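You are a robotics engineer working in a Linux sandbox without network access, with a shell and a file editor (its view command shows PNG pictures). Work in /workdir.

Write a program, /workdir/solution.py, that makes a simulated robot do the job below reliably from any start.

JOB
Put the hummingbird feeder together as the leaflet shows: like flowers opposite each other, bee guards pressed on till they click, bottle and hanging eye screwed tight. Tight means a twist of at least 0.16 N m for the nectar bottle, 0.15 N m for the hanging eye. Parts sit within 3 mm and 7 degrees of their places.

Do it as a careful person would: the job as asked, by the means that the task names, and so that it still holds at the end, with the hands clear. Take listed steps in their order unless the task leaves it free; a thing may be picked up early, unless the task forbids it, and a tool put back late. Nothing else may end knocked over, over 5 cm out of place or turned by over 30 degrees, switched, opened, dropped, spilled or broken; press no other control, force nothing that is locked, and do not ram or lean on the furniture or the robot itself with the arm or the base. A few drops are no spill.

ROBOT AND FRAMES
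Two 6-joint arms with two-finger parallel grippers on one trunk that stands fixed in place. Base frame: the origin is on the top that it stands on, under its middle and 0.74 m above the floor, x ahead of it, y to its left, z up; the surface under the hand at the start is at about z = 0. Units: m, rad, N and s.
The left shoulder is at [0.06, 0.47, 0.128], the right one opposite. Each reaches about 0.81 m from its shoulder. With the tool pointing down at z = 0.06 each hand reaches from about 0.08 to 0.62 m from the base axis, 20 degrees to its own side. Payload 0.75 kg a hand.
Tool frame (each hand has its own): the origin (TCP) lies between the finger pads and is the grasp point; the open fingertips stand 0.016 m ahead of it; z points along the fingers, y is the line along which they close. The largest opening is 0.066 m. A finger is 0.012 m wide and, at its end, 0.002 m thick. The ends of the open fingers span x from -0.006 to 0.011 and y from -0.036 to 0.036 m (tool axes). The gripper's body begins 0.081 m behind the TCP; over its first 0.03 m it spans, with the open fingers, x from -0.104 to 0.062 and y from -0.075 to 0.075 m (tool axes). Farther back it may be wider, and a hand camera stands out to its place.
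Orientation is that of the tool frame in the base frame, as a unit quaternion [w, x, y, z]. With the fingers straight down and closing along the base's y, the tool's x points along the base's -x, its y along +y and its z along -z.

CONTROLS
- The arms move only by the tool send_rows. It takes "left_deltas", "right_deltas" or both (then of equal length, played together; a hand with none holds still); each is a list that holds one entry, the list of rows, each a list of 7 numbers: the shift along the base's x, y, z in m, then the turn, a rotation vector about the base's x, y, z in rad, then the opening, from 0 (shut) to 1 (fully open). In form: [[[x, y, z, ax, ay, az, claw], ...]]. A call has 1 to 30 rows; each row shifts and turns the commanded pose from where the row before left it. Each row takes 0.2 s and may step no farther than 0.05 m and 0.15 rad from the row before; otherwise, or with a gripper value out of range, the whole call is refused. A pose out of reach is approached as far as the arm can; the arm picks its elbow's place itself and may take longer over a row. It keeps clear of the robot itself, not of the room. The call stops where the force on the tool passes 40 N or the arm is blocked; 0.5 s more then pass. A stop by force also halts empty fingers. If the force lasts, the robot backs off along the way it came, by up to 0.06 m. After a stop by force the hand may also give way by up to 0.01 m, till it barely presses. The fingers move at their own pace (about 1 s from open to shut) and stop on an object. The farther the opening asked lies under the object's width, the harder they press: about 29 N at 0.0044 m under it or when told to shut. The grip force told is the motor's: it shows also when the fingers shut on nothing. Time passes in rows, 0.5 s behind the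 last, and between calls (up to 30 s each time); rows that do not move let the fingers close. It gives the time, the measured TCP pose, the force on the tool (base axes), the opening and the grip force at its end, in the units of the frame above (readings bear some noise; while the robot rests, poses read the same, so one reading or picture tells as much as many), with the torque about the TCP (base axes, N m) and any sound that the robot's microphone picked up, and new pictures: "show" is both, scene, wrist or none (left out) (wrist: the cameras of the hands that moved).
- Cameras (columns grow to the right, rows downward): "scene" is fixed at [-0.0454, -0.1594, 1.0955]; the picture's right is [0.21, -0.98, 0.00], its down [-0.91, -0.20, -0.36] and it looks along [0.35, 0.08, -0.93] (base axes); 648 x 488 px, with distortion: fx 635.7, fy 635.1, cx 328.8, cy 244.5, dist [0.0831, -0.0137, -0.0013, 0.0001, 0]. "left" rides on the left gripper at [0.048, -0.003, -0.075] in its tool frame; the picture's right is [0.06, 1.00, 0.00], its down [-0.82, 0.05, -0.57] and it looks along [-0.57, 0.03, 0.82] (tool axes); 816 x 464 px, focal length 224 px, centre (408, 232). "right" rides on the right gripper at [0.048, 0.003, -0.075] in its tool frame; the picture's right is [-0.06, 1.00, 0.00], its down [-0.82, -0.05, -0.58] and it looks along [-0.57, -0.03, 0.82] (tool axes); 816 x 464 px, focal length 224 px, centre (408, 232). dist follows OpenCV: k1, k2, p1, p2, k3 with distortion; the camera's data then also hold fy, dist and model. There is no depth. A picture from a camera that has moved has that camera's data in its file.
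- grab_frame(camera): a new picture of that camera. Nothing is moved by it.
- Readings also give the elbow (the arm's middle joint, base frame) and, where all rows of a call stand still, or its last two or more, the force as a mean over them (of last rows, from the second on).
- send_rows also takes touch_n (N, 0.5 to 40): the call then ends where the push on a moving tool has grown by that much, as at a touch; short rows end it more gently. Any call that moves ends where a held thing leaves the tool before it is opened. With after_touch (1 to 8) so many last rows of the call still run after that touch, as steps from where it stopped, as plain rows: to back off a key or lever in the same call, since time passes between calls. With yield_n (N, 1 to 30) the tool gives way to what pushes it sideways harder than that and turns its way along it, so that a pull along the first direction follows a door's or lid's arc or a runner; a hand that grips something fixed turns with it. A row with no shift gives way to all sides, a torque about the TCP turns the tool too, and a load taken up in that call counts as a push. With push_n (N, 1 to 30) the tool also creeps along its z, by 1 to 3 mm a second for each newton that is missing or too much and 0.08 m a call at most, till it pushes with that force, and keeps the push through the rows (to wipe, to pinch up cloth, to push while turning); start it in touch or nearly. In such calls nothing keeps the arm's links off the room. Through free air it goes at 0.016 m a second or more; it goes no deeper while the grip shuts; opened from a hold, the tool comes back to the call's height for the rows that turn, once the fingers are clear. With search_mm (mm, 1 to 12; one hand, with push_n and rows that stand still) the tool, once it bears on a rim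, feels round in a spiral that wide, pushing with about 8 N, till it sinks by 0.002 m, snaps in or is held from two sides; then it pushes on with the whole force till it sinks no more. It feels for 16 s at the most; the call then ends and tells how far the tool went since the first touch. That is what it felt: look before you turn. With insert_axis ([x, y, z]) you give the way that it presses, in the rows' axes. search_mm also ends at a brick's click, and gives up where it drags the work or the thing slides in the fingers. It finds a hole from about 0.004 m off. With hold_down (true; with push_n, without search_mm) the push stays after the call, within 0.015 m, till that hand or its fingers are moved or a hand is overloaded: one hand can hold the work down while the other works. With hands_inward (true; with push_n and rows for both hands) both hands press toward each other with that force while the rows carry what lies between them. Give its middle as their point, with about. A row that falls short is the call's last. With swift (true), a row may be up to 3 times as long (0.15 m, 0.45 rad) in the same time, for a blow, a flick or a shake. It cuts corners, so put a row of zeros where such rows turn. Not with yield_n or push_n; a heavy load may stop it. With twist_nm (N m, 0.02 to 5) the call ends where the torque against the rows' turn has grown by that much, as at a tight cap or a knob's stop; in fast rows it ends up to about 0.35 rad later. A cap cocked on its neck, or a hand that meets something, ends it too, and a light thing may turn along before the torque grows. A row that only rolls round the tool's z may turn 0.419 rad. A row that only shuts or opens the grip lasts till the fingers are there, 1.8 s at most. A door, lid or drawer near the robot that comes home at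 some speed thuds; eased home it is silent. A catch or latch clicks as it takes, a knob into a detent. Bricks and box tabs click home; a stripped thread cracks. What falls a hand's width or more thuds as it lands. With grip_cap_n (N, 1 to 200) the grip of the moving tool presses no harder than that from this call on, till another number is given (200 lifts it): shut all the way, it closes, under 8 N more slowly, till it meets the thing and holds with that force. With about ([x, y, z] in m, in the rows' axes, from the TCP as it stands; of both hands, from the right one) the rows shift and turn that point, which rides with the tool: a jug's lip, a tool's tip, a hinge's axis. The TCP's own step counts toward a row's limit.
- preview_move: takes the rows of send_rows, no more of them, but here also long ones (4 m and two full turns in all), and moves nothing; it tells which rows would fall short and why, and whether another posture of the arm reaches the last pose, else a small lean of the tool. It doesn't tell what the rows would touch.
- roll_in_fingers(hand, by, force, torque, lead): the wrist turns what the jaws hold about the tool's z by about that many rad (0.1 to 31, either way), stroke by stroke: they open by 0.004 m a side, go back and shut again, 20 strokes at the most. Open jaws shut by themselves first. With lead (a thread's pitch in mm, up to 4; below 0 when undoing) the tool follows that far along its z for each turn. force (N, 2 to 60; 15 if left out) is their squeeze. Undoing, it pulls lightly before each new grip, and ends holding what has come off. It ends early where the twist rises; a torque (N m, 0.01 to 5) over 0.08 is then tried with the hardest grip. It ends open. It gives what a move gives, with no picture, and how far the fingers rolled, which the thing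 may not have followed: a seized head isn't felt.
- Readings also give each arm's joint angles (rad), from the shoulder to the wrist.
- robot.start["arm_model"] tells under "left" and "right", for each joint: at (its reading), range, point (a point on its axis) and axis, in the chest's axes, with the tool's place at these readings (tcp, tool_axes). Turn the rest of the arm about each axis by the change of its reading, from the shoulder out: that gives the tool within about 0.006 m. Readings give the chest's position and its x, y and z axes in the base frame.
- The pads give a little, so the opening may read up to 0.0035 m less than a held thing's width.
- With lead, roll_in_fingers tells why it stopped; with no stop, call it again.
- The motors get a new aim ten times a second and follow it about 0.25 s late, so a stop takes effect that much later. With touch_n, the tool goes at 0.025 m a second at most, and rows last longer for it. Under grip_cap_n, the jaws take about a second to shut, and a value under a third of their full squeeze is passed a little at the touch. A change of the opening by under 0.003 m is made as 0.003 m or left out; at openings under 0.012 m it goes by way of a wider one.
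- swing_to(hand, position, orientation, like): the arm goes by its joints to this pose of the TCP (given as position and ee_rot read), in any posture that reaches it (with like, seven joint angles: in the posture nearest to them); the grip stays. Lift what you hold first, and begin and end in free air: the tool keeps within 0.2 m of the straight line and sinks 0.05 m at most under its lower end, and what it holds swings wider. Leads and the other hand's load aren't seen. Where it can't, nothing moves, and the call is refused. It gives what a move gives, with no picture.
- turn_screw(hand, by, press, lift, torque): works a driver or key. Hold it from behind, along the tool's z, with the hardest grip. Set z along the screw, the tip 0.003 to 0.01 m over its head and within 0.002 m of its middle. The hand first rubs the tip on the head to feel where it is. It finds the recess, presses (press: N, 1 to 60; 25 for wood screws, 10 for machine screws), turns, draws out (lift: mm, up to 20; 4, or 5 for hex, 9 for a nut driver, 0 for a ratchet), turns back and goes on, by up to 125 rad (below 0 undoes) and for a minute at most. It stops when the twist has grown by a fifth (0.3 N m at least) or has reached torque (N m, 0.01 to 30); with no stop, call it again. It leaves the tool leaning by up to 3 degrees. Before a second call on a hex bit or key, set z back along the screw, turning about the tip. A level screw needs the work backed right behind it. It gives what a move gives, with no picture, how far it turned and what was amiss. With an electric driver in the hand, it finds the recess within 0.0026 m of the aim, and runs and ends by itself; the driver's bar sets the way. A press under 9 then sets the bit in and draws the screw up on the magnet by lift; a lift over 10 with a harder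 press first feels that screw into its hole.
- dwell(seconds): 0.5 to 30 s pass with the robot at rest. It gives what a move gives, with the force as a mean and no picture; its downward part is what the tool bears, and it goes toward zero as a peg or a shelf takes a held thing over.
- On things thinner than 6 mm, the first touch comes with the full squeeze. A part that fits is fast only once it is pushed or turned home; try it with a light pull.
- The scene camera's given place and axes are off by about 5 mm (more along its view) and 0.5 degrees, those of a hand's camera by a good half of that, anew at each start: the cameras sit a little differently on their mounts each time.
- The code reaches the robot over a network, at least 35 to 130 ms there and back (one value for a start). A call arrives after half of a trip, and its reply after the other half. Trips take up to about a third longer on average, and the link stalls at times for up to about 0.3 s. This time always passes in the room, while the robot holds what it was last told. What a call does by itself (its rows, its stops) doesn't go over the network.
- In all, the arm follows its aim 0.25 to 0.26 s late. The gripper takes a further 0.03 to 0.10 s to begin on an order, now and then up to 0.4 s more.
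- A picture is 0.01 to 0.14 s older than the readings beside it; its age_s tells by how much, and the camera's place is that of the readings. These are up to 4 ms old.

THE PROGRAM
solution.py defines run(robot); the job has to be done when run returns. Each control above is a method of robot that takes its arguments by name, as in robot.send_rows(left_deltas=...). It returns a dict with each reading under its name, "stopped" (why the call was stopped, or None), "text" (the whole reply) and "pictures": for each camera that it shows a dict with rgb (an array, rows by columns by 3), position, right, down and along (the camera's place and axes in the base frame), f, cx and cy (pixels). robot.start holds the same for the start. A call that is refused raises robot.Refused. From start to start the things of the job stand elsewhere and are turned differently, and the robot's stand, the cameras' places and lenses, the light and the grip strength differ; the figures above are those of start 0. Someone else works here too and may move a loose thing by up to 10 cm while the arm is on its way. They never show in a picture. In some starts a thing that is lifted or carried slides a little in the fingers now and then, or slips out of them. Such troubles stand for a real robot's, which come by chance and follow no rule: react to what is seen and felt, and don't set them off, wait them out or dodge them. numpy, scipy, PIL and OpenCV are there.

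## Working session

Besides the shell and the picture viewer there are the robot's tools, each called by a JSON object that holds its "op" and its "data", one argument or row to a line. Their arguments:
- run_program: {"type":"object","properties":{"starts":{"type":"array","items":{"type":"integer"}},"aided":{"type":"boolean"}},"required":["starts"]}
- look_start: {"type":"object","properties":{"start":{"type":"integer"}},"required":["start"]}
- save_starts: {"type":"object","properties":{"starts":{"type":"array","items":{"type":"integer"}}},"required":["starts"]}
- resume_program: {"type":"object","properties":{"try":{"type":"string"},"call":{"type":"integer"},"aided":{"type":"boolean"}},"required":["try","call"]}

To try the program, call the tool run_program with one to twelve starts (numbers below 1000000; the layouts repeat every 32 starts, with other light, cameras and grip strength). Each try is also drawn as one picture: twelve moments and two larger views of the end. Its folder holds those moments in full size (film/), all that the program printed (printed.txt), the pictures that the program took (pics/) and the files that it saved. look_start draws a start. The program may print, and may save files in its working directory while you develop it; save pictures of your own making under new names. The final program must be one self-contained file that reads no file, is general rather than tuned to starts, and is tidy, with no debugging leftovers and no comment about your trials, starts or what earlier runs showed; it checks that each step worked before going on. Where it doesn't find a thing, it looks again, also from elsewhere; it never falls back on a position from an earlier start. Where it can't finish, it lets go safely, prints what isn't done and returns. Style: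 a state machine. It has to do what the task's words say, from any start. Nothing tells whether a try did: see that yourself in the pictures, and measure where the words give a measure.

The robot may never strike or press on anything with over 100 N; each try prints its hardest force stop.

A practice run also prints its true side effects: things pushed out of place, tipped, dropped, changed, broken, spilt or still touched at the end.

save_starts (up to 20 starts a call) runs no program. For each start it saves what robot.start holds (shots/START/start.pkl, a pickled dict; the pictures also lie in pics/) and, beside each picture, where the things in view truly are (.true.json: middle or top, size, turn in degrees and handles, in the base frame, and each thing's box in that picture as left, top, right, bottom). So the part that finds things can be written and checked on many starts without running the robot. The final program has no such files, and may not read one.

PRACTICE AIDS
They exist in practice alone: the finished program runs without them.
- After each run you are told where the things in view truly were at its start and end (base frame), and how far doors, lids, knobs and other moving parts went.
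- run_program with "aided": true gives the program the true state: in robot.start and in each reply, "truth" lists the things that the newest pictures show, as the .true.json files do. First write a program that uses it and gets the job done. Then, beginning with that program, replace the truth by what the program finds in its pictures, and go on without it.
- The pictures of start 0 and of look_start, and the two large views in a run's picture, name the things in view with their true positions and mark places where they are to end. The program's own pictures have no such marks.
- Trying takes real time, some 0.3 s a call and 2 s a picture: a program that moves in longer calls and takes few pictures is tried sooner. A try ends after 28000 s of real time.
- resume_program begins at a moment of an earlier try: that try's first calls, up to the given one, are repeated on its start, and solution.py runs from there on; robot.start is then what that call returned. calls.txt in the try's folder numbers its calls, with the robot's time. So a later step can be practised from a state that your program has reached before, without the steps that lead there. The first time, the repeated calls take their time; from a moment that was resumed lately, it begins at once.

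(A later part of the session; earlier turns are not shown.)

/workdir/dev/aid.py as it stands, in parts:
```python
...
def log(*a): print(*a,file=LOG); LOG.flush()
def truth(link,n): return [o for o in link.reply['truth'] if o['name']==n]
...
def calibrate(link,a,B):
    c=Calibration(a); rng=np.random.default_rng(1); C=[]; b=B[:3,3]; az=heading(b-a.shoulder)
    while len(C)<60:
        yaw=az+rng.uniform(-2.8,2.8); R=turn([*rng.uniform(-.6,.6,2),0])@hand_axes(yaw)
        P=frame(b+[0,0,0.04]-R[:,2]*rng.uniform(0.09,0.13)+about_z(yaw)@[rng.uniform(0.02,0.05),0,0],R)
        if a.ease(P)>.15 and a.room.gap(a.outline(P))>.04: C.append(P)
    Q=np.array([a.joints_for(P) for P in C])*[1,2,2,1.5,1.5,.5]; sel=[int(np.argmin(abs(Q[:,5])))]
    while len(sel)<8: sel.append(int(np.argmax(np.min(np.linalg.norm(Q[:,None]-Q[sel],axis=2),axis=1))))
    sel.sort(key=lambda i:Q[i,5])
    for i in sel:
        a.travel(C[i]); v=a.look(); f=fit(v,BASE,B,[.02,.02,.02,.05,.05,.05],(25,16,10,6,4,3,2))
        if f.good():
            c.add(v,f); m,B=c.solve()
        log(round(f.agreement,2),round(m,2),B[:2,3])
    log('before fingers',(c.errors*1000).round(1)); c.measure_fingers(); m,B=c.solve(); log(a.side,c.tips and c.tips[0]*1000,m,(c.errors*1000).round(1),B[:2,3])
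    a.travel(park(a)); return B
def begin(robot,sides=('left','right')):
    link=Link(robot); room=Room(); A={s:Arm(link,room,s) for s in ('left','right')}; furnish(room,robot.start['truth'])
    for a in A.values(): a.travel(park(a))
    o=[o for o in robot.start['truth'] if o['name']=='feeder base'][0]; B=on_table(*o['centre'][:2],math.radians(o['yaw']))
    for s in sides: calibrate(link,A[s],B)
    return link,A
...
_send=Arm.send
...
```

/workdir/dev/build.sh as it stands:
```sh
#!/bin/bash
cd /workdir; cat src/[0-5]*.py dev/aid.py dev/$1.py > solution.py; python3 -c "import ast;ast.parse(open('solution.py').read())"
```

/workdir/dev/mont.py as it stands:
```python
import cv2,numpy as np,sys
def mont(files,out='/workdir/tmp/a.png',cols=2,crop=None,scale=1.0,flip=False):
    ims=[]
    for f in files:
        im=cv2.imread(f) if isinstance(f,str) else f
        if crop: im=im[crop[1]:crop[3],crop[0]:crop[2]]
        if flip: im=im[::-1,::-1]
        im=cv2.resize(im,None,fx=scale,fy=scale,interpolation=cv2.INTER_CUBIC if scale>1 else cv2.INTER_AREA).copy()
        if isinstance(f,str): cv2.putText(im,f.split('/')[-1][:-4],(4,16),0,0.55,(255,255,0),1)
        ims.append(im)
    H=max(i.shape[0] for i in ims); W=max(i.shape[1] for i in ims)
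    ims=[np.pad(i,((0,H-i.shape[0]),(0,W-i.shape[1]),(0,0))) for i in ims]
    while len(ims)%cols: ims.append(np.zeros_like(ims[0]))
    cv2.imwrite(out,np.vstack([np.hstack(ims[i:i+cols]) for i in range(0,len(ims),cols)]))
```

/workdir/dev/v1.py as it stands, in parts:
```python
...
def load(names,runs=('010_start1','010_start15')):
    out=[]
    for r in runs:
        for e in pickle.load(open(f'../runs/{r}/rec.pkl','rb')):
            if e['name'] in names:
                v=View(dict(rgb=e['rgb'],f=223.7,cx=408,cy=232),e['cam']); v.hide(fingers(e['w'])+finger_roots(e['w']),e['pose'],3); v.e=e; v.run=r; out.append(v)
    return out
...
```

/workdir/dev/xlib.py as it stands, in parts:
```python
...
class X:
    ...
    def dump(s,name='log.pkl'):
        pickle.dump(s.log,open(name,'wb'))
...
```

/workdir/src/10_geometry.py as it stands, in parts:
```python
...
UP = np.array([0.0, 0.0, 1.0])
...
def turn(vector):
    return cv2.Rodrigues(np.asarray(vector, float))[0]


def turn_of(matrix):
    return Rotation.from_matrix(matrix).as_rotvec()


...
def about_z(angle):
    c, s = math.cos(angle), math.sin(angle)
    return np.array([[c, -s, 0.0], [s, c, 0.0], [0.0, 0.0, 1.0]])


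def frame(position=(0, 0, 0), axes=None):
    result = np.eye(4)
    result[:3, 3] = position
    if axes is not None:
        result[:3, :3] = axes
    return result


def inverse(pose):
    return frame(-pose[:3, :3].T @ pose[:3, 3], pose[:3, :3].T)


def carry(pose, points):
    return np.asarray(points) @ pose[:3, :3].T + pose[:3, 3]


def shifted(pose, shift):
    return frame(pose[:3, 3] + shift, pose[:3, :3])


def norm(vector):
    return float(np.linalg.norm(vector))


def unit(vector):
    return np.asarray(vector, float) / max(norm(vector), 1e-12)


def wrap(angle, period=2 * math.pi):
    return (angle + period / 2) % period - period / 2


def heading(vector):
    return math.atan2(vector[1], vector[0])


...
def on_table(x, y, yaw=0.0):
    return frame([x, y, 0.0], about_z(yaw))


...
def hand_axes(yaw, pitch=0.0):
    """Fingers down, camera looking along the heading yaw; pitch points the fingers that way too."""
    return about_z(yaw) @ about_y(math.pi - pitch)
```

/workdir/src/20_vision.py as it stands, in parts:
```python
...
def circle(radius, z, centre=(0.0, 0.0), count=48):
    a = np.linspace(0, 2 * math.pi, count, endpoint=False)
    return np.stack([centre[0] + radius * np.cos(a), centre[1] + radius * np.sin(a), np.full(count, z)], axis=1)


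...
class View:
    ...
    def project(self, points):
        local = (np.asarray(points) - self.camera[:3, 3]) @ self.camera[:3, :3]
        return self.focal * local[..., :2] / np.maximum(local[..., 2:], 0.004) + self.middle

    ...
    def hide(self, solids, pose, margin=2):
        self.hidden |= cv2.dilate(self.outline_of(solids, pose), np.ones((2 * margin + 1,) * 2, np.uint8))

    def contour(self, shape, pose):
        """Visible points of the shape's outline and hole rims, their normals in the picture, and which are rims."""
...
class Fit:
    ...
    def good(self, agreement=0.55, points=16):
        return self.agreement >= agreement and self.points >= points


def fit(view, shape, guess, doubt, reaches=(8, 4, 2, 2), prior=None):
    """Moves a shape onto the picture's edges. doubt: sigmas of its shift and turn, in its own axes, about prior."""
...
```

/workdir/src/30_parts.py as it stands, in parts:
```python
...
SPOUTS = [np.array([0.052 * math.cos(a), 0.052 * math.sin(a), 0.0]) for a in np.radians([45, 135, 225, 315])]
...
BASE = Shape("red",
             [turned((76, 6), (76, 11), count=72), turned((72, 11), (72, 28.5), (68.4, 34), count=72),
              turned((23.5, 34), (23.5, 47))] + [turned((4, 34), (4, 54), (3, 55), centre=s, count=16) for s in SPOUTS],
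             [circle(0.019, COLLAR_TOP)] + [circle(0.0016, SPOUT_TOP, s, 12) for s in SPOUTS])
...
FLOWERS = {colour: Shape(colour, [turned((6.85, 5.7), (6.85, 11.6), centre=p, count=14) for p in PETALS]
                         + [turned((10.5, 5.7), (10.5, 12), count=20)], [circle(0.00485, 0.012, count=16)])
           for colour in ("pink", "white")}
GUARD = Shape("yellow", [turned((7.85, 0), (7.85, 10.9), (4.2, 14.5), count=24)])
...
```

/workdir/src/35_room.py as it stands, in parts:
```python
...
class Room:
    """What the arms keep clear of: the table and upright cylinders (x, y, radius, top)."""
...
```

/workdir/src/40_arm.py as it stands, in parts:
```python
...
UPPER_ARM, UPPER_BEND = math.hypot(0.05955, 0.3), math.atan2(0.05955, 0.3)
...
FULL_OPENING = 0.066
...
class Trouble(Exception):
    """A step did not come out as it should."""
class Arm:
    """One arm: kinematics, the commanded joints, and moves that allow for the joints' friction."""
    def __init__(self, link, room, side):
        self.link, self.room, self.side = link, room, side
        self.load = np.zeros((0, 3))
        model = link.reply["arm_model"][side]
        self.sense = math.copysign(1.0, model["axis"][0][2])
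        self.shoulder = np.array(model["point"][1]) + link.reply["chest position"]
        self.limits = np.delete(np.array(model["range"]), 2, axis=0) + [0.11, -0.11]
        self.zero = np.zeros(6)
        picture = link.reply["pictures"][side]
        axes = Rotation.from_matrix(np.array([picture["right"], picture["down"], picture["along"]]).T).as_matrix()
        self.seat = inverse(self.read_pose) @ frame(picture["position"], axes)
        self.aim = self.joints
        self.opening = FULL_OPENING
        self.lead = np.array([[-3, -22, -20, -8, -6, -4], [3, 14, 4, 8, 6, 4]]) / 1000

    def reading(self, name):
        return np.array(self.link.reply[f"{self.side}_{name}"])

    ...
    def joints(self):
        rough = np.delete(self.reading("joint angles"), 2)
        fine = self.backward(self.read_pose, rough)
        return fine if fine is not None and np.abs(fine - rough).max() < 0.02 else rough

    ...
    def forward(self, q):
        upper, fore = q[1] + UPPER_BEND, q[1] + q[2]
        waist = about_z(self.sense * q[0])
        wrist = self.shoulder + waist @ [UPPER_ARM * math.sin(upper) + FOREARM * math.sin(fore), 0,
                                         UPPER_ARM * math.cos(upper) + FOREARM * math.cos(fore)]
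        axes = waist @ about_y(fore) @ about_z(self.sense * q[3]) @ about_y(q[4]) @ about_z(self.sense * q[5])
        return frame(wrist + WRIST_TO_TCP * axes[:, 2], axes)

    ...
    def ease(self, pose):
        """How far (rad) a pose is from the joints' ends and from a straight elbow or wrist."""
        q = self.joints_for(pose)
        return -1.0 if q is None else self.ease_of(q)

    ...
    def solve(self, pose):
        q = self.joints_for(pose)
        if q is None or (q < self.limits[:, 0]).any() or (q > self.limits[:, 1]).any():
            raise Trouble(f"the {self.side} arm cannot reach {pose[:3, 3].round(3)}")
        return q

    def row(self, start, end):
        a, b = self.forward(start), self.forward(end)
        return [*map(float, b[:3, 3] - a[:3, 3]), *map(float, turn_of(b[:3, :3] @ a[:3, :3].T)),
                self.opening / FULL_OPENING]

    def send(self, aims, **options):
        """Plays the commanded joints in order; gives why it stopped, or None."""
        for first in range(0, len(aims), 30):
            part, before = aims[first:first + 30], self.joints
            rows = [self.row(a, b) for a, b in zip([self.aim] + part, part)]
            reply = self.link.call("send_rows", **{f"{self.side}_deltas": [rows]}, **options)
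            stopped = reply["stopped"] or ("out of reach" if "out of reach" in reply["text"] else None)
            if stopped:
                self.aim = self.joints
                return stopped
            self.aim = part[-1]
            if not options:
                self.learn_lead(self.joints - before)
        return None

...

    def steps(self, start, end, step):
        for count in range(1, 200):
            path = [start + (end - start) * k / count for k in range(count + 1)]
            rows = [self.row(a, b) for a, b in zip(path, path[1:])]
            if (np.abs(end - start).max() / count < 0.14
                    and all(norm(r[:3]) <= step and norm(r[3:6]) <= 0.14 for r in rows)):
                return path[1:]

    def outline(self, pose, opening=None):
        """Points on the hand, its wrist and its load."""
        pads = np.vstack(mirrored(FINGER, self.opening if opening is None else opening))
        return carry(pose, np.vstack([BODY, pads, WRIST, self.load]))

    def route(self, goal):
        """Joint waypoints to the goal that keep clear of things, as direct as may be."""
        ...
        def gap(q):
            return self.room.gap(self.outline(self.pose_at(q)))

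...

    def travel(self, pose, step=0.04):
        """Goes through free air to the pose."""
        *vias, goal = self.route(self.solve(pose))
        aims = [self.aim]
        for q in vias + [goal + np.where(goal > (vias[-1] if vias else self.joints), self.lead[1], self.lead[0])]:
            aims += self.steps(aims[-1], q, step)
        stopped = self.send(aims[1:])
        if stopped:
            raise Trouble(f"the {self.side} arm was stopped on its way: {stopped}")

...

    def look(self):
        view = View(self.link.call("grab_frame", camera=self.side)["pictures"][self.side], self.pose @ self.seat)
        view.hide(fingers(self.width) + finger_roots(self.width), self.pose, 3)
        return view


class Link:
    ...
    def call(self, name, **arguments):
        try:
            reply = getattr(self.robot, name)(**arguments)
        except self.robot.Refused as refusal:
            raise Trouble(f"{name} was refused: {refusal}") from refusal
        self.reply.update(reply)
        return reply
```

```bash
cd /workdir; python3 - <<'EOF'
s=open('src/40_arm.py').read()
s=s.replace('''        self.aim = self.joints
        self.opening = FULL_OPENING
        self.lead = np.array([[-3, -22, -20, -8, -6, -4], [3, 14, 4, 8, 6, 4]]) / 1000
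''','''        self.aim, self.adrift = self.joints, True
        self.opening = FULL_OPENING
        self.lead = np.array([[-3, -29, -16, -4, -14, -4], [3, 11, 2, 4, -2, 4]]) / 1000
''')
i=s.index('    def send('); j=s.index('    def steps(')
s=s[:i]+'''    def send(self, aims, free=True, **options):
        """Plays the commanded joints in order; gives why it stopped, or None."""
        for first in range(0, len(aims), 30):
            part, before = aims[first:first + 30], self.joints
            rows = [self.row(a, b) for a, b in zip([self.aim] + part, part)]
            reply = self.link.call("send_rows", **{f"{self.side}_deltas": [rows]}, **options)
            stopped = reply["stopped"] or ("out of reach" if "out of reach" in reply["text"] else None)
            if stopped or "push_n" in options:
                self.aim, self.adrift = self.joints, True
                return stopped
            self.aim = part[-1]
        if free and len(part) > 1:
            last = part[-1] - part[-2]
            for j in np.flatnonzero((np.abs(last) > 0.0015) & (np.abs(self.joints - before) > 0.008) | (np.abs(last) > 0.02)):
                self.learn_lead(j, last[j], 0.6)
        return None

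    def learn_lead(self, joint, way, gain):
        """Notes how far the command runs ahead of a joint that has just moved this way."""
        miss = np.clip(self.aim[joint] - self.joints[joint] - self.lead[int(way > 0), joint], -0.02, 0.02)
        self.lead[int(way > 0), joint] += gain * miss
        self.lead[int(way <= 0), joint] += 0.4 * gain * miss

    def led(self, goal, way):
        return goal + np.where(way > 0, self.lead[1], self.lead[0])

    def anchor(self):
        """After a stop the commanded pose is unknown; a swing to where the hand is makes it known again."""
        if self.adrift:
            aim = self.joints + self.lead.mean(axis=0)
            pose = self.forward(aim)
            x, y, z, w = Rotation.from_matrix(pose[:3, :3]).as_quat()
            self.link.call("swing_to", hand=self.side, position=pose[:3, 3].tolist(), orientation=[float(v) for v in (w, x, y, z)],
                           like=np.insert(aim, 2, 0.0).tolist())
            self.aim, self.adrift = aim, False

'''+s[j:]
i=s.index('    def travel('); j=s.index('    def look(')
s=s[:i]+'''    def through(self, waypoints, step=0.04):
        aims = [self.aim]
        for q in waypoints:
            aims += self.steps(aims[-1], q, step)
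        return aims[1:]

    def must(self, aims, **options):
        stopped = self.send(aims, **options)
        if stopped:
            raise Trouble(f"the {self.side} arm was stopped: {stopped}")

    def travel(self, pose):
        """Goes through free air to the pose."""
        self.anchor()
        *vias, goal = self.route(self.solve(pose))
        self.must(self.through(vias + [self.led(goal, goal - (vias[-1] if vias else self.joints))]))

    def line(self, pose, step):
        """The commanded joints for a straight way from here to the pose."""
        start, now = self.pose, self.joints
        shift, twist = pose[:3, 3] - start[:3, 3], turn_of(pose[:3, :3] @ start[:3, :3].T)
        count = 1 + int(max(norm(shift) / step, norm(twist) / 0.1))
        path = [now] + [self.solve(frame(start[:3, 3] + shift * k / count, turn(twist * k / count) @ start[:3, :3]))
                        for k in range(1, count + 1)]
        moving = np.ptp(path, axis=0) > 0.002
        aims = [np.where(moving, self.led(now, path[1] - now), self.aim)]
        return self.through(aims + [np.where(moving, self.led(b, b - a), self.aim) for a, b in zip(path, path[1:])])

    def glide(self, pose, step=0.006):
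        self.must(self.line(pose, step))

    def settle(self, pose, within=0.0007, tries=6, back=UP * 0.012):
        """Backs off and comes up to the pose again, each joint from the same side, till it lands there."""
        goal = self.solve(pose)
        run = goal - self.solve(shifted(pose, back))
        way = np.where(run < -0.001, -1.0, 1.0)
        run = way * np.maximum(np.abs(run), 0.012)
        for attempt in range(tries):
            aims = self.through([self.led(goal - run, -way)] * 2 + [self.led(goal - run * k / 5, way) for k in range(5, -1, -1)])
            self.must(aims, free=False)
            for j in range(6):
                self.learn_lead(j, way[j], 0.5 if attempt else 0.9)
            miss = self.pose[:3, 3] - pose[:3, 3]
            along = miss @ unit(back)
            if norm(miss - along * unit(back)) < within and abs(along) < 0.002:
                break

    def grip(self, opening, force=None):
        self.opening = min(max(opening, 0.0), FULL_OPENING)
        self.must([self.aim], **({"grip_cap_n": force} if force else {}))

'''+s[j:]
open('src/40_arm.py','w').write(s)
EOF
cat >> dev/aid.py <<'EOF'
REC=[]
def send(self,aims,free=True,**o):
    s=_send(self,aims,free,**o); REC.append(dict(n=NCALL[0],side=self.side,aim=self.aim,q=self.joints,f=self.reading('wrist_force'),m=self.reading('ft_torque'),adrift=self.adrift,free=free,pose=self.read_pose))
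    if s: log('STOP',NCALL[0],s)
    return s
Arm.send=send
def mm(v): return (np.asarray(v)*1000).round(1)
def tr(link,name,near=None):
    O=truth(link,name)
    if not O: return None
    o=O[0] if near is None else min(O,key=lambda o:norm(np.array(o['centre'][:2])-near[:2]))
    return o
def show(view,items,name):
    im=cv2.resize(np.clip(view.rgb,0,255).astype(np.uint8)[:,:,::-1],None,fx=2,fy=2,interpolation=cv2.INTER_CUBIC)
    for shape,pose in items:
        P,n,r=view.contour(shape,pose)
        for w in view.project(carry(pose,P)): cv2.circle(im,tuple(np.round((w+.5)*16-4).astype(int)),6,(255,255,0),-1,cv2.LINE_AA,3)
    cv2.imwrite(f'o{NCALL[0]:03d}_{name}.jpg',im[:640,300:1332])
EOF
sed -i 's/        if f.good():/        if f.good():/; s/    for s in sides: calibrate(link,A\[s\],B)/    for s in sides: A[s].B=calibrate(link,A[s],B)/' dev/aid.py
cat > dev/e8.py <<'EOF'

def best_pose(a,poses,without,opening):
    def score(P):
        e=min(a.ease(P),a.ease(shifted(P,UP*.04)))
        return -9 if e<0.02 else min(e,.5)+20*min(a.room.gap(a.outline(P,opening),without),.012)
    return max(poses,key=score)
def run(robot):
    link,A=begin(robot,('right',)); a=A['right']; B=a.B; room=a.room; T=robot.start['truth']
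    del room.things['feeder base']; room.things['base']=[(*B[:2,3],.076,.034),(*B[:2,3],.0235,.047)]+[(*carry(B,s)[:2],.004,.055) for s in SPOUTS]
    placed=[]
    def job(i,shape,k,width,tipz,fold,seat,press):
        nonlocal B
        o=T[i]; key=o['name']+str(i); F=on_table(*o['centre'][:2],math.radians(o['yaw']))
        a.opening=width+.016
        for it in range(4):
            G=best_pose(a,[F@frame(UP*(tipz+.0155),hand_axes(math.pi/2+j*math.pi/fold))@frame([-.003,0,0]) for j in range(2*fold)],(key,'table'),a.opening); g=inverse(F)@G
            a.travel(shifted(G,UP*(.07 if it==0 else .025))); v=a.look(); f=fit(v,shape,F,[.01,.01,.001,.005,.005,.2],(16,10,6,4,3,2)); show(v,[(shape,f.pose)],'find')
            log('see',o['name'],f.agreement,mm(f.pose[:3,3]),'moved',mm(f.pose[:3,3]-F[:3,3]))
            if not f.good():
                t=tr(link,o['name'],F[:3,3]); F=on_table(*t['centre'][:2],math.radians(t['yaw'])); continue
            d=norm(f.pose[:2,3]-F[:2,3]); F=on_table(*f.pose[:2,3],heading(f.pose[:3,0]))
            if it and d<.003: break
        G=F@g; a.glide(G); log('grasp miss',mm(a.pose[:3,3]-G[:3,3]))
        if abs(a.pose[2,3]-G[2,3])>.002: a.settle(G,.002,3,UP*.008); log('grasp miss',mm(a.pose[:3,3]-G[:3,3]))
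        a.grip(0,15); log('width',a.width,a.reading('grip_force'),link.reply['text'].count('click')); H=inverse(a.pose)@F; H[1,3]=0; del room.things[key]
        a.glide(shifted(a.pose,UP*.03),.01); v=a.look(); f=fit(v,shape,a.pose@H,[.002,.002,.001,.03,.03,.1],(8,4,3,2)); show(v,[(shape,f.pose)],'held'); log('held',f.agreement,mm(H[:3,3]),mm((inverse(a.pose)@f.pose)[:3,3]),f.pose[:3,2]); H=inverse(a.pose)@f.pose
        a.load=carry(H,np.vstack(shape.solids)[::4]*[1,1,0])
        spin=lambda S,yaw: frame(S,about_z(yaw))@inverse(H0)
        H0=frame(H[:3,3],inverse(g)[:3,:3]); S=carry(B,SPOUTS[k]); inward=heading(B[:3,3]-S)
        yaws=[y for y in np.radians(np.arange(0,360,15))]; yaw=min([y for y in yaws if a.ease(spin(S+UP*.08,y))>.05],key=lambda y:abs(wrap(heading(spin(S,y)[:3,0])-inward)))
        a.travel(spin(S+UP*.075,yaw))
        for it in range(2):
            v=a.look(); f=fit(v,shape,a.pose@H,[.002,.002,.001,.03,.03,.1],(6,4,3,2)); H=inverse(a.pose)@f.pose; H0[:3,3]=H[:3,3]; v.hide(shape.solids,f.pose)
            for sh,p in placed: v.hide(sh.solids,B@p,4)
            fb=fit(v,BASE,B,[.003,.003,.001,.005,.005,.02],(8,4,3,2)); show(v,[(shape,f.pose),(BASE,fb.pose)],'over'); log('over',f.agreement,mm(H[:3,3]),'base',fb.agreement,fb.points,mm(fb.pose[:3,3]-B[:3,3]),'spout',mm(carry(fb.pose,SPOUTS[k]+UP*.055)-carry(B,SPOUTS[k]+UP*.055)))
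            B=fb.pose; S=carry(B,SPOUTS[k]+UP*.055); P=spin(S+UP*.004,yaw)
            if it==0 or norm((a.pose-P)[:2,3])>.0007: n=NCALL[0]; a.settle(P); log('settled',NCALL[0]-n,mm(a.pose[:3,3]-P[:3,3]))
        P=spin(S+UP*(seat-.055),yaw); r=a.send(a.line(P,.003),free=False); log('down',r,mm(a.pose[:3,3]-P[:3,3]),a.reading('wrist_force'))
        for push in press:
            r=a.send([a.aim]*10,push_n=push); log('push',push,r,mm(a.pose[:3,3]-P[:3,3]),a.reading('wrist_force'),[l for l in link.reply['text'].split('\n') if not l.startswith(('left','right_','right j','chest','t:'))])
            if 'click' in link.reply['text']: break
        a.grip(a.width+.008); a.load=np.zeros((0,3)); placed.append((shape,frame(SPOUTS[k]+UP*seat))); room.things[key]=[(*S[:2],width/2,seat+.013)]
        a.glide(shifted(a.pose,UP*.04),.01); v=a.look(); show(v,[],'after'); log('truth',tr(link,o['name'],S),tr(link,'feeder base'))
    ix=lambda n:sorted([i for i,o in enumerate(T) if o['name']==n],key=lambda i:abs(norm(np.array(T[i]['centre'])-a.shoulder)-.35))
    order=sorted(range(4),key=lambda k:norm(carry(B,SPOUTS[k])-a.shoulder))
    try:
        job(ix('white flower')[0],FLOWERS['white'],order[0],.035,.003,5,.034,())
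        job(ix('pink flower')[0],FLOWERS['pink'],order[1],.035,.003,5,.034,())
        job(ix('bee guard')[0],GUARD,order[0],.016,.003,12,.046,(5,10,15,20,25,30))
        job(ix('bee guard')[1],GUARD,order[1],.016,.003,12,.046,(5,10,15,20,25,30))
    finally: pickle.dump(REC,open('rec.pkl','wb'))
EOF
dev/build.sh e8
```

```text
(no output)
```

{"op": "run_program", "data": {
  "starts": [27,11],
  "aided": true
}}

```text
start 27: the program crashed; ended at 16 s after 8 calls; force stops 0; side effects: none; picture: runs/013_start27/film.png
truly, at the start (base frame, m): feeder base middle [0.208, -0.082, 0.028], turned 160.0 degrees; perch ring middle [0.237, 0.299, 0.006], turned -19.0 degrees; white flower middle [0.119, -0.289, 0.006], turned -14.0 degrees; pink flower middle [0.215, -0.248, 0.006], turned 56.0 degrees; white flower middle [0.243, -0.379, 0.006], turned 35.0 degrees; pink flower middle [0.357, 0.055, 0.006], turned 64.0 degrees; ant moat middle [0.473, -0.277, 0.009], turned 88.0 degrees; bee guard middle [0.357, -0.329, 0.007], turned 25.0 degrees; bee guard middle [0.426, -0.046, 0.007], turned -156.0 degrees; bee guard middle [0.301, -0.35, 0.007], turned -127.0 degrees; bee guard middle [0.325, -0.237, 0.007], turned 53.0 degrees; nectar bottle middle [0.464, -0.089, 0.029], turned 64.0 degrees; hanging eye middle [0.439, 0.056, 0.008], turned -71.0 degrees; bottle holder middle [0.435, -0.19, 0.009], turned -90.0 degrees
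truly, at the end (base frame, m): feeder base middle [0.208, -0.082, 0.028], turned 160.0 degrees; perch ring middle [0.237, 0.299, 0.006], turned -19.0 degrees; white flower middle [0.119, -0.289, 0.006], turned -14.0 degrees; pink flower middle [0.215, -0.248, 0.006], turned 56.0 degrees; white flower middle [0.243, -0.379, 0.006], turned 35.0 degrees; pink flower middle [0.357, 0.055, 0.006], turned 64.0 degrees; ant moat middle [0.473, -0.277, 0.009], turned 88.0 degrees; bee guard middle [0.357, -0.329, 0.007], turned 25.0 degrees; bee guard middle [0.426, -0.046, 0.007], turned -156.0 degrees; bee guard middle [0.301, -0.35, 0.007], turned -127.0 degrees; bee guard middle [0.325, -0.237, 0.007], turned 53.0 degrees; nectar bottle middle [0.464, -0.089, 0.029], turned 64.0 degrees; hanging eye middle [0.439, 0.056, 0.008], turned -71.0 degrees; bottle holder middle [0.435, -0.19, 0.009], turned -90.0 degrees
Traceback (most recent call last):
  File "solution.py", line 760, in run
    link,A=begin(robot,('right',)); a=A['right']; B=a.B; room=a.room; T=robot.start['truth']
           ~~~~~^^^^^^^^^^^^^^^^^^
  File "solution.py", line 713, in begin
    for s in sides: A[s].B=calibrate(link,A[s],B)
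                           ~~~~~~~~~^^^^^^^^^^^^^
  File "solution.py", line 703, in calibrate
    a.travel(C[i]); v=a.look(); f=fit(v,BASE,B,[.02,.02,.02,.05,.05,.05],(25,16,10,6,4,3,2))
    ~~~~~~~~^^^^^^
  File "solution.py", line 563, in travel
    *vias, goal = self.route(self.solve(pose))
                  ~~~~~~~~~~^^^^^^^^^^^^^^^^^^
  File "solution.py", line 546, in route
    raise Trouble(f"the {self.side} arm has no free way")
<run_path>.Trouble: the right arm has no free way

start 11: the program ran to its end; ended at 203 s after 113 calls; force stops 0; side effects: none; picture: runs/013_start11/film.png
truly, at the start (base frame, m): feeder base middle [0.196, -0.032, 0.028], turned -87.0 degrees; perch ring middle [0.221, 0.224, 0.006], turned 54.0 degrees; white flower middle [0.371, 0.031, 0.006], turned -47.0 degrees; pink flower middle [0.406, 0.172, 0.006], turned 144.0 degrees; white flower middle [0.256, -0.449, 0.006], turned 151.0 degrees; pink flower middle [0.497, -0.35, 0.006], turned -92.0 degrees; ant moat middle [0.352, -0.334, 0.009], turned 87.0 degrees; bee guard middle [0.344, -0.517, 0.007], turned -166.0 degrees; bee guard middle [0.423, -0.113, 0.007], turned 72.0 degrees; bee guard middle [0.151, -0.277, 0.007], turned -46.0 degrees; bee guard middle [0.188, -0.212, 0.007], turned -172.0 degrees; nectar bottle middle [0.274, -0.283, 0.029], turned -86.0 degrees; hanging eye middle [0.352, -0.095, 0.008], turned -153.0 degrees; bottle holder middle [0.385, -0.24, 0.009], turned -90.0 degrees; leaflet middle [0.569, -0.05, 0.133], turned -90.0 degrees
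truly, at the end (base frame, m): feeder base middle [0.199, -0.022, 0.028], turned -88.0 degrees; perch ring middle [0.221, 0.224, 0.006], turned 54.0 degrees; white flower middle [0.371, 0.031, 0.006], turned -47.0 degrees; pink flower middle [0.406, 0.172, 0.006], turned 144.0 degrees; white flower middle [0.164, -0.061, 0.04], turned 31.0 degrees; pink flower middle [0.239, -0.059, 0.04], turned -30.0 degrees; ant moat middle [0.352, -0.334, 0.009], turned 87.0 degrees; bee guard middle [0.222, -0.044, 0.053], turned -106.0 degrees; bee guard middle [0.423, -0.113, 0.007], turned 72.0 degrees; bee guard middle [0.151, -0.277, 0.007], turned -46.0 degrees; bee guard middle [0.163, -0.061, 0.055], turned 118.0 degrees; nectar bottle middle [0.274, -0.283, 0.029], turned -86.0 degrees; hanging eye middle [0.352, -0.095, 0.008], turned -153.0 degrees; bottle holder middle [0.385, -0.24, 0.009], turned -90.0 degrees; leaflet middle [0.569, -0.05, 0.133], turned -90.0 degrees
```

```bash
cd /workdir; for d in $(ls -d runs/* | tail -2); do echo $d; tail -n +9 $d/log.txt | cut -c1-420; done
```

```text
runs/013_start11
before fingers [ -0.    0.1   7.  -34.1  37.4 -22.5  -5.4  -3.6   6.    5.5   2.3   0.1]
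right [-5.5142 -4.0011  6.6725] 1.203804291609324 [  0.   -0.6   7.4 -34.1  37.  -22.4  -5.5  -3.6   6.2   5.7   2.7  -0.1] [ 0.1913 -0.0355]
see white flower 1.0 [ 247.  -453.6    0.1] moved [-9.  -4.6  0.1]
see white flower 0.9047619047619048 [ 247.3 -453.5   -0.1] moved [ 0.2  0.  -0.1]
grasp miss [-0.7 -0.8 -0.5]
width 0.0344 15.8 0
held 0.7416666666666667 [ 2.1  0.  16.7] [ 2.2 -0.9 17.1] [0.0027 0.0004 1.    ]
over 0.8403361344537815 [ 2.5 -0.7 17.2] base 0.9197860962566845 187 [-0.1 -0.1  0.4] spout [-0.2 -0.3  0.2]
settled 4 [-0.3 -0.2  0.1]
over 0.8305084745762712 [ 2.3 -0.7 17.3] base 0.9183673469387755 196 [0.2 0.4 1. ] spout [-0.   0.3  0.8]
down None [-0.7  0.3  0.1] [0.2 3.5 5.3]
truth {'name': 'white flower', 'centre': [0.161, -0.07, 0.04], 'size': [0.035, 0.036, 0.012], 'yaw': 31.0, 'tilt': 0, 'foot_top_z': [0.034, 0.046]} {'name': 'feeder base', 'centre': [0.196, -0.032, 0.028], 'size': [0.152, 0.152, 0.055], 'yaw': -87.0, 'tilt': 0, 'foot_top_z': [0.0, 0.055]}
see pink flower 0.9473684210526315 [ 488.8 -354.7    0.2] moved [-8.2 -4.7  0.2]
see pink flower 0.9603174603174603 [ 488.4 -354.7   -0.1] moved [-0.4 -0.  -0.1]
grasp miss [-0.1 -1.1 -0.1]
width 0.0342 16.0 0
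held 0.8174603174603174 [ 5.6  0.  15.7] [ 5.6 -0.9 16. ] [ 0.0042 -0.0109  0.9999]
over 0.8306451612903226 [ 5.8 -1.1 15.8] base 0.9487179487179487 156 [ 0.   0.7 -1. ] spout [ 0.2  0.5 -1.2]
settled 5 [ 0.  -0.4 -1.3]
over 0.8870967741935484 [ 5.8 -1.1 15.7] base 0.9925373134328358 134 [-0.4 -0.1  0.2] spout [-0.3 -0.1 -0. ]
down None [-0.5  0.3  0.4] [ 2.1  3.5 10.3]
truth {'name': 'pink flower', 'centre': [0.235, -0.068, 0.04], 'size': [0.035, 0.036, 0.012], 'yaw': -29.0, 'tilt': 0, 'foot_top_z': [0.034, 0.046]} {'name': 'feeder base', 'centre': [0.196, -0.032, 0.028], 'size': [0.152, 0.152, 0.055], 'yaw': -88.0, 'tilt': 0, 'foot_top_z': [0.0, 0.055]}
see bee guard 1.0 [ 182.  -216.4   -0.1] moved [-6.  -4.4 -0.1]
see bee guard 1.0 [ 181.9 -215.7   -0.3] moved [-0.1  0.7 -0.3]
grasp miss [-2.3  0.4 -0.5]
width 0.0146 16.1 0
held 1.0 [ 1.7  0.  16. ] [ 1.5 -0.  16. ] [-0.0054 -0.0043  1.    ]
over 0.9583333333333334 [ 1.7 -0.1 16.4] base 0.9647058823529412 170 [-0.1 -0.3 -0.5] spout [-0.4 -0.2 -0.6]
settled 1 [-0.4 -0.1 -1.8]
over 0.875 [ 1.3 -0.  16.8] base 0.9595375722543352 173 [0.1 0.1 1.1] spout [-0.3  0.2  0.9]
settled 1 [-0.7 -0.1 -0.6]
down None [-0.5  1.4  4.4] [ 2.3  3.9 12.8]
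push 5 None [-0.4  1.4  4.2] [ 0.4 -2.5 10.1] []
push 10 None [-0.1  2.3  0.6] [ 1.7  4.3 14.1] []
push 15 None [-0.5  2.7 -2.4] [ 0.9  1.9 19.3] []
push 20 None [-0.3  3.6 -2.3] [-0.1  1.8 24.9] []
push 25 None [-0.   5.1 -2. ] [-0.1  2.5 30. ] []
push 30 None [ 0.1  7.6 -2.7] [ 1.2  3.1 35.2] []
truth {'name': 'bee guard', 'centre': [0.159, -0.065, 0.055], 'size': [0.016, 0.016, 0.014], 'yaw': 117.0, 'tilt': 0, 'foot_top_z': [0.048, 0.062]} {'name': 'feeder base', 'centre': [0.196, -0.026, 0.028], 'size': [0.152, 0.152, 0.055], 'yaw': -88.0, 'tilt': 0, 'foot_top_z': [0.0, 0.055]}
see bee guard 1.0 [ 334.2 -521.4   -0.1] moved [-9.8 -4.4 -0.1]
see bee guard 1.0 [ 334.3 -521.2   -0.3] moved [ 0.1  0.2 -0.3]
grasp miss [ 0.7 -1.6 -0.2]
width 0.015 12.6 0
held 1.0 [ 4.4  0.  17.5] [ 4.5 -0.  18.1] [-0.0076  0.015   0.9999]
over 0.9259259259259259 [ 3.9 -0.  18.7] base 1.0 131 [ 0.2  5.4 -1. ] spout [ 0.5  5.4 -1.2]
settled 2 [ 0.1 -0.6 -0.1]
over 0.76 [ 3.6 -0.  19.1] base 0.972972972972973 148 [-0.1  0.   0.7] spout [-0.1 -0.2  0.5]
settled 1 [-0.6 -0.2 -1. ]
down None [-1.9  2.5  4.7] [ 0.1  3.8 11.1]
push 5 None [-2.2  2.5  3.2] [1.2 6.3 9.1] []
push 10 None [-2.2  2.6 -0.5] [-1.2  0.2 16. ] []
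push 15 None [-1.6  4.  -4. ] [-0.2  1.9 18.9] []
push 20 None [-1.2  4.8 -4.2] [-1.1  0.2 24.6] []
push 25 None [-0.6  6.4 -4.1] [ 0.4  2.  31.4] []
push 30 None [ 0.2  7.6 -4.1] [ 0.5  2.  34.8] []
truth {'name': 'bee guard', 'centre': [0.222, -0.044, 0.053], 'size': [0.016, 0.016, 0.014], 'yaw': -106.0, 'tilt': 162, 'foot_top_z': [0.043, 0.063]} {'name': 'feeder base', 'centre': [0.199, -0.022, 0.028], 'size': [0.152, 0.152, 0.055], 'yaw': -88.0, 'tilt': 0, 'foot_top_z': [0.0, 0.055]}
runs/013_start27
```

```bash
cd /workdir; ls runs/013_start11/*.jpg | xargs -n1 basename | tr '\n' ' '; grep -v -E '^(left|chest|right_|right j)' runs/013_start11/texts.txt | grep -v '^#' | sort | uniq -c | head; grep -A22 -m1 "'push_n': 15" runs/013_start11/texts.txt | grep -v left; cd dev; python3 -c "
from mont import *; import glob
f=sorted(glob.glob('../runs/013_start11/o*.jpg')); f=[x for x in f if 'over' in x or 'after' in x]
mont([f[i] for i in (1,2,7,8,10,11)],cols=2,scale=.78)"
```

```text
o024_find.jpg o026_find.jpg o030_held.jpg o033_over.jpg o038_over.jpg o042_after.jpg o045_find.jpg o047_find.jpg o051_held.jpg o053_over.jpg o059_over.jpg o063_after.jpg o065_find.jpg o067_find.jpg o071_held.jpg o074_over.jpg o076_over.jpg o087_after.jpg o091_find.jpg o093_find.jpg o097_held.jpg o099_over.jpg o102_over.jpg o113_after.jpg #81 send_rows {'right_deltas': 10, 'push_n': 15} t: 144.6
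right_position: [0.1504, -0.0603, 0.0634]
right_ee_rot: [-0.031, 0.931, 0.364, 0.003]
right_wrist_force: [0.9, 1.9, 19.3]
right_mean force: [1.38, 2.95, 18.09]
right_ft_torque: [-0.65, -0.05, 0.03]
right_gripper_width: 0.014
right_grip_force: 13.8
right_joint angles: [1.339, 0.284, 0.0, 1.758, 0.035, 1.044, -2.566]
right_elbow: [0.092, -0.3319, 0.399]
right joints allow a turn about the tool's z of: [5.585, -0.349]
chest position: [-0.0001, -0.0001, 0.1282]
chest axes: [[1.0, 0.0, 0.0001], [0.0, 1.0, 0.0], [-0.0001, 0.0, 1.0]]
#82 send_rows {'right_deltas': 10, 'push_n': 20} t: 147.2
```

View /workdir/tmp/a.png

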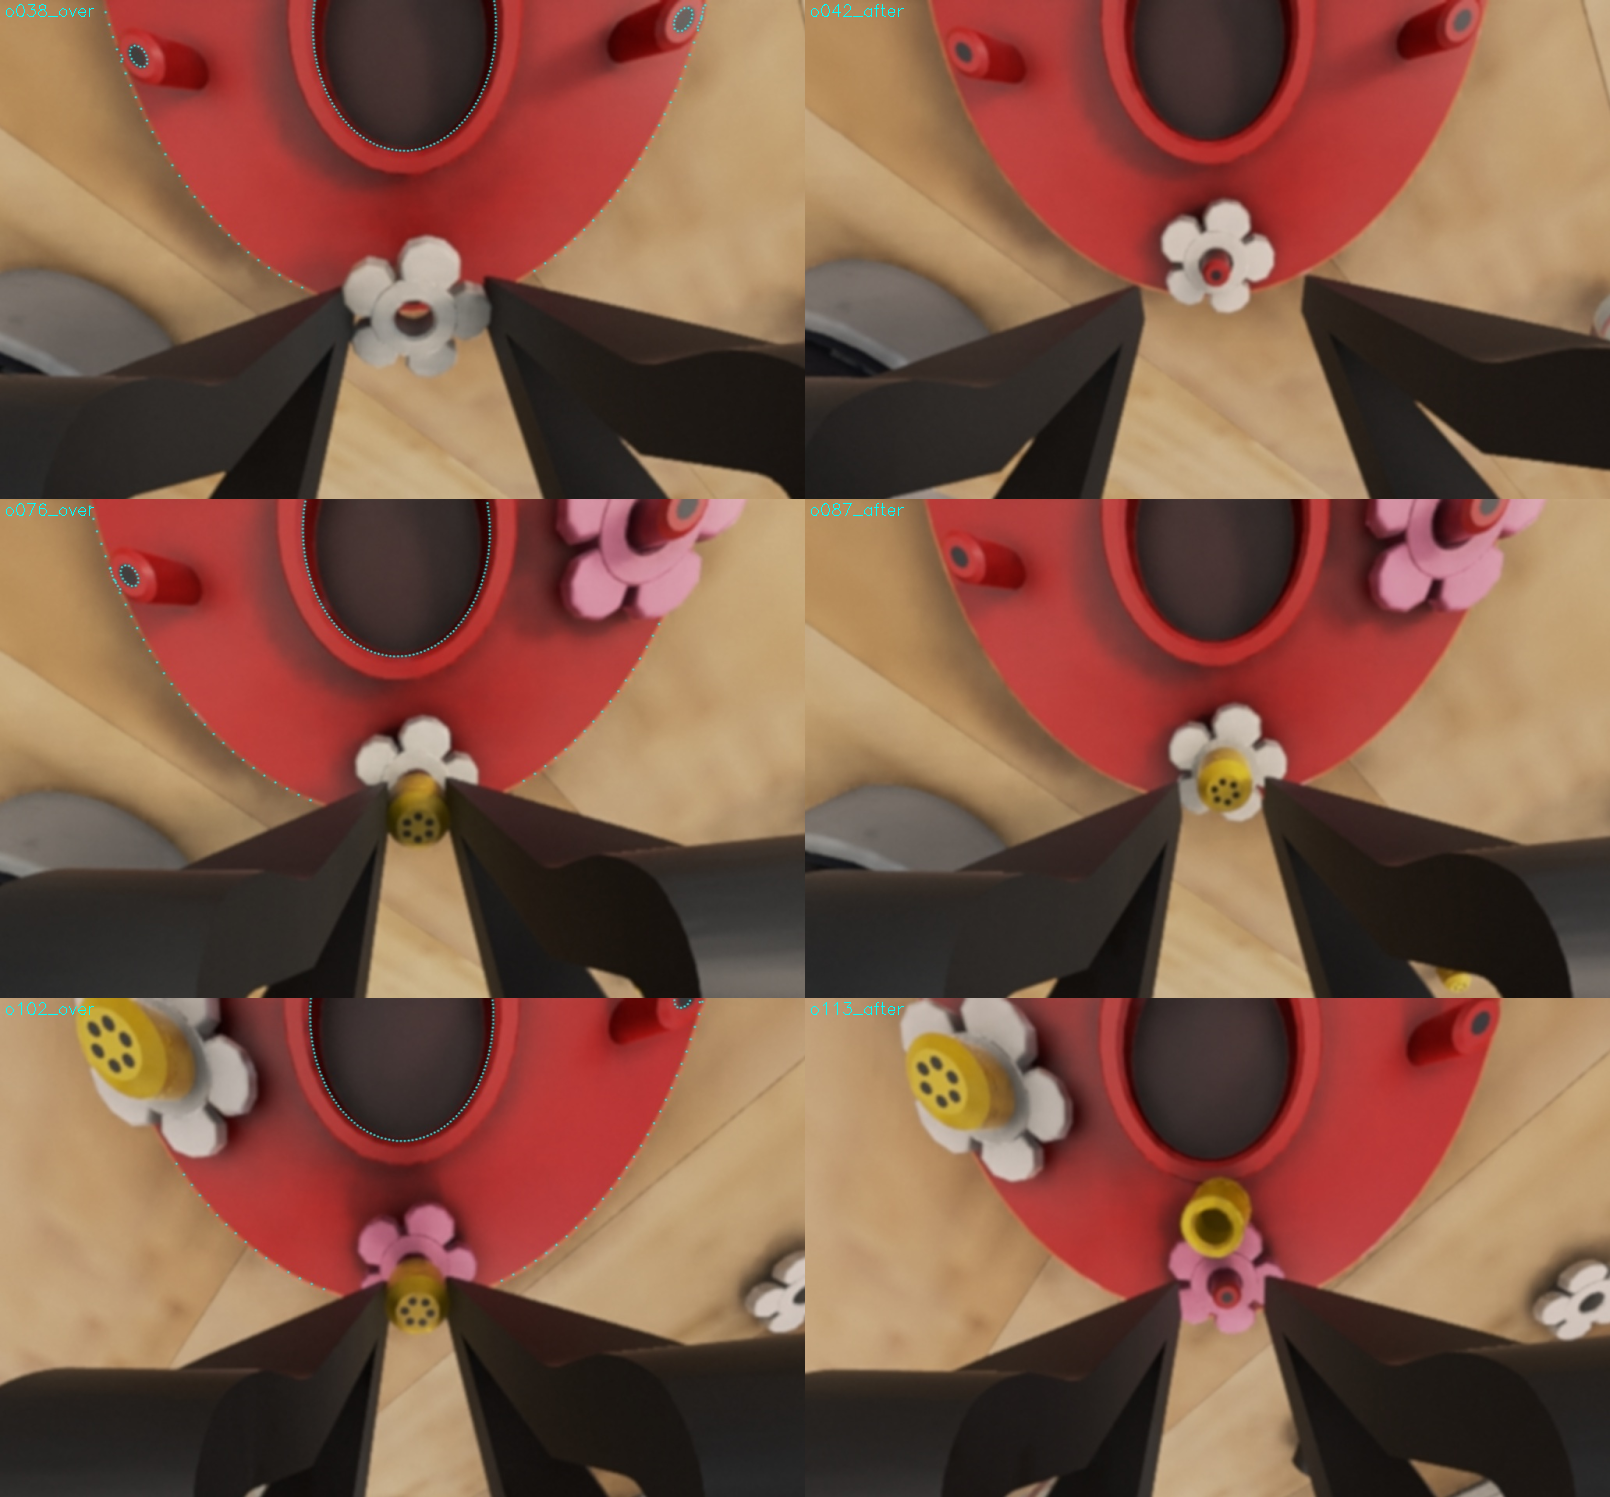

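```bash
cd /workdir/dev; cat > t.py <<'EOF'
from lib import *
class L: reply=pickle.load(open('../shots/11/start.pkl','rb'))
a=Arm(L,Room(),'right')
R=[r for r in pickle.load(open('../runs/013_start11/rec.pkl','rb')) if r['side']=='right']
def jac(q):
    P=a.forward(q); J=[]
    for d in np.eye(6)*1e-6:
        Q=a.forward(q+d); J.append(np.r_[Q[:3,3]-P[:3,3],turn_of(Q[:3,:3]@P[:3,:3].T)]/1e-6)
    return np.array(J).T
X=np.array([r['aim']-r['q'] for r in R if not r['adrift']]); Y=np.array([jac(r['q']).T@np.r_[r['f'],r['m']] for r in R if not r['adrift']]); Q=np.array([r['q'] for r in R if not r['adrift']])
G=np.array([[np.sin(q[1]+UPPER_BEND),np.sin(q[1]+q[2]),np.sin(q[1]+q[2]+q[4])] for q in Q])
for j in range(6):
    for A_ in (np.c_[X[:,j],np.ones(len(X))],np.c_[X[:,j],np.ones(len(X)),G]):
        c=np.linalg.lstsq(A_,Y[:,j],rcond=None)[0]; print(j,c.round(2),'res',np.std(A_@c-Y[:,j]).round(3),'range',X[:,j].min().round(3),X[:,j].max().round(3),Y[:,j].min().round(2),Y[:,j].max().round(2))
for r in R:
    if 74<r['n']<86 or 100<r['n']<112: print(r['n'],(r['q']*1000).round(0),(jac(r['q']).T@np.r_[r['f'],r['m']]).round(2),r['f'],r['m'])
EOF
python3 t.py
```

```text
0 [-16.58  -0.04] res 0.477 range -0.006 0.006 -1.44 1.73
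0 [-5.73 -0.77 -0.28  0.95 -0.26] res 0.471 range -0.006 0.006 -1.44 1.73
1 [-79.24  -1.68] res 1.547 range -0.045 0.009 -5.17 3.49
1 [-95.25  -0.38  -1.88  -0.45  -7.08] res 1.371 range -0.045 0.009 -5.17 3.49
2 [-272.26   -2.37] res 1.3 range -0.022 0.01 -5.1 6.19
2 [-255.16   -1.99   -1.79    0.7    -5.71] res 1.152 range -0.022 0.01 -5.1 6.19
3 [-0.24 -0.06] res 0.202 range -0.011 0.014 -0.51 0.44
3 [ 2.67 -0.08 -0.3   0.14 -0.17] res 0.19 range -0.011 0.014 -0.51 0.44
4 [114.61  -0.1 ] res 1.155 range -0.012 0.012 -3.42 4.46
4 [75.31  1.48  0.7  -1.77 -5.64] res 0.97 range -0.012 0.012 -3.42 4.46
5 [-1.1  -0.01] res 0.041 range -0.006 0.011 -0.13 0.07
5 [-0.9   0.   -0.07  0.01 -0.1 ] res 0.038 range -0.006 0.011 -0.13 0.07
75 [ 1339.   264.  1745.    30.  1088. -2561.] [-0.34 -2.08 -2.3  -0.2  -0.4  -0.01] [1.6 3.2 5.4] [-0.36 -0.01  0.02]
77 [ 1338.   265.  1735.    34.  1103. -2568.] [ 0.06 -2.47 -2.5  -0.1  -0.34 -0.09] [0.8 3.2 6.4] [-0.38 -0.02  0.1 ]
78 [ 1339.   276.  1748.    33.  1070. -2567.] [-0.57 -5.17 -4.57 -0.29 -0.55 -0.01] [ 2.3  3.9 12.8] [-0.46 -0.03  0.02]
79 [ 1339.   276.  1748.    33.  1070. -2567.] [-0.37 -3.97 -1.93 -0.24  0.48 -0.02] [ 0.4 -2.5 10.1] [-0.14 -0.09  0.02]
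80 [ 1339.   282.  1752.    32.  1057. -2565.] [-0.27 -5.78 -5.03 -0.14 -0.64 -0.03] [ 1.7  4.3 14.1] [-0.43  0.    0.04]
81 [ 1339.   286.  1758.    35.  1044. -2565.] [-0.17 -7.61 -5.43 -0.16 -0.   -0.02] [ 0.9  1.9 19.3] [-0.65 -0.05  0.03]
82 [ 1339.   282.  1763.    35.  1032. -2565.] [ 0.24 -9.83 -6.79 -0.07  0.09 -0.04] [-0.1  1.8 24.9] [-0.81 -0.13  0.04]
83 [ 1339.   281.  1763.    37.  1024. -2567.] [  0.32 -12.02  -8.46  -0.03  -0.12  -0.05] [-0.1  2.5 30. ] [-0.85 -0.14  0.05]
84 [ 1340.   281.  1766.    37.  1007. -2567.] [ -0.16 -14.35 -10.3   -0.23  -0.47  -0.06] [ 1.2  3.1 35.2] [-0.87 -0.18  0.05]
85 [ 1344.   281.  1767.    42.   997. -2569.] [  0.57 -13.03  -9.9    0.05  -0.81  -0.05] [-0.2  5.  31.6] [-0.83 -0.23  0.04]
101 [1168.  352. 1596.   28. 1154. 1974.] [-0.1  -2.51 -2.21 -0.05 -0.19 -0.03] [1.3 2.3 6.2] [-0.36  0.14  0.04]
103 [1169.  350. 1598.   30. 1151. 1978.] [-0.58 -2.21 -2.51 -0.34 -0.58 -0.07] [3.  3.4 5.2] [-0.33  0.04  0.08]
104 [1169.  360. 1609.   44. 1120. 1974.] [ 0.67 -4.75 -3.88  0.24 -0.39 -0.06] [ 0.1  3.8 11.1] [-0.42  0.09  0.07]
105 [1168.  360. 1614.   46. 1113. 1973.] [ 0.58 -4.18 -4.34  0.27 -1.09 -0.01] [1.2 6.3 9.1] [-0.26  0.04  0.02]
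106 [1167.  365. 1621.   49. 1100. 1970.] [ 0.53 -6.66 -3.98  0.33  0.38  0.02] [-1.2  0.2 16. ] [-0.46  0.19  0.  ]
107 [1167.  368. 1629.   49. 1079. 1967.] [ 0.45 -8.18 -5.53  0.28 -0.15 -0.03] [-0.2  1.9 18.9] [-0.4   0.15  0.05]
108 [1167.  367. 1630.   49. 1072. 1967.] [  0.56 -10.29  -6.21   0.38   0.49  -0.03] [-1.1  0.2 24.6] [-0.71  0.33  0.07]
109 [1167.  366. 1632.   50. 1062. 1966.] [  0.23 -13.4   -8.79   0.31   0.04  -0.02] [ 0.4  2.  31.4] [-0.86  0.38  0.06]
110 [1167.  365. 1635.   50. 1050. 1966.] [  0.23 -14.91  -9.78   0.3   -0.02  -0.06] [ 0.5  2.  34.8] [-0.93  0.4   0.1 ]
111 [1166.  366. 1634.   45. 1038. 1970.] [  0.16 -12.11  -8.03   0.29  -0.22  -0.01] [ 0.4  1.7 27.8] [-0.61  0.32  0.04]
```

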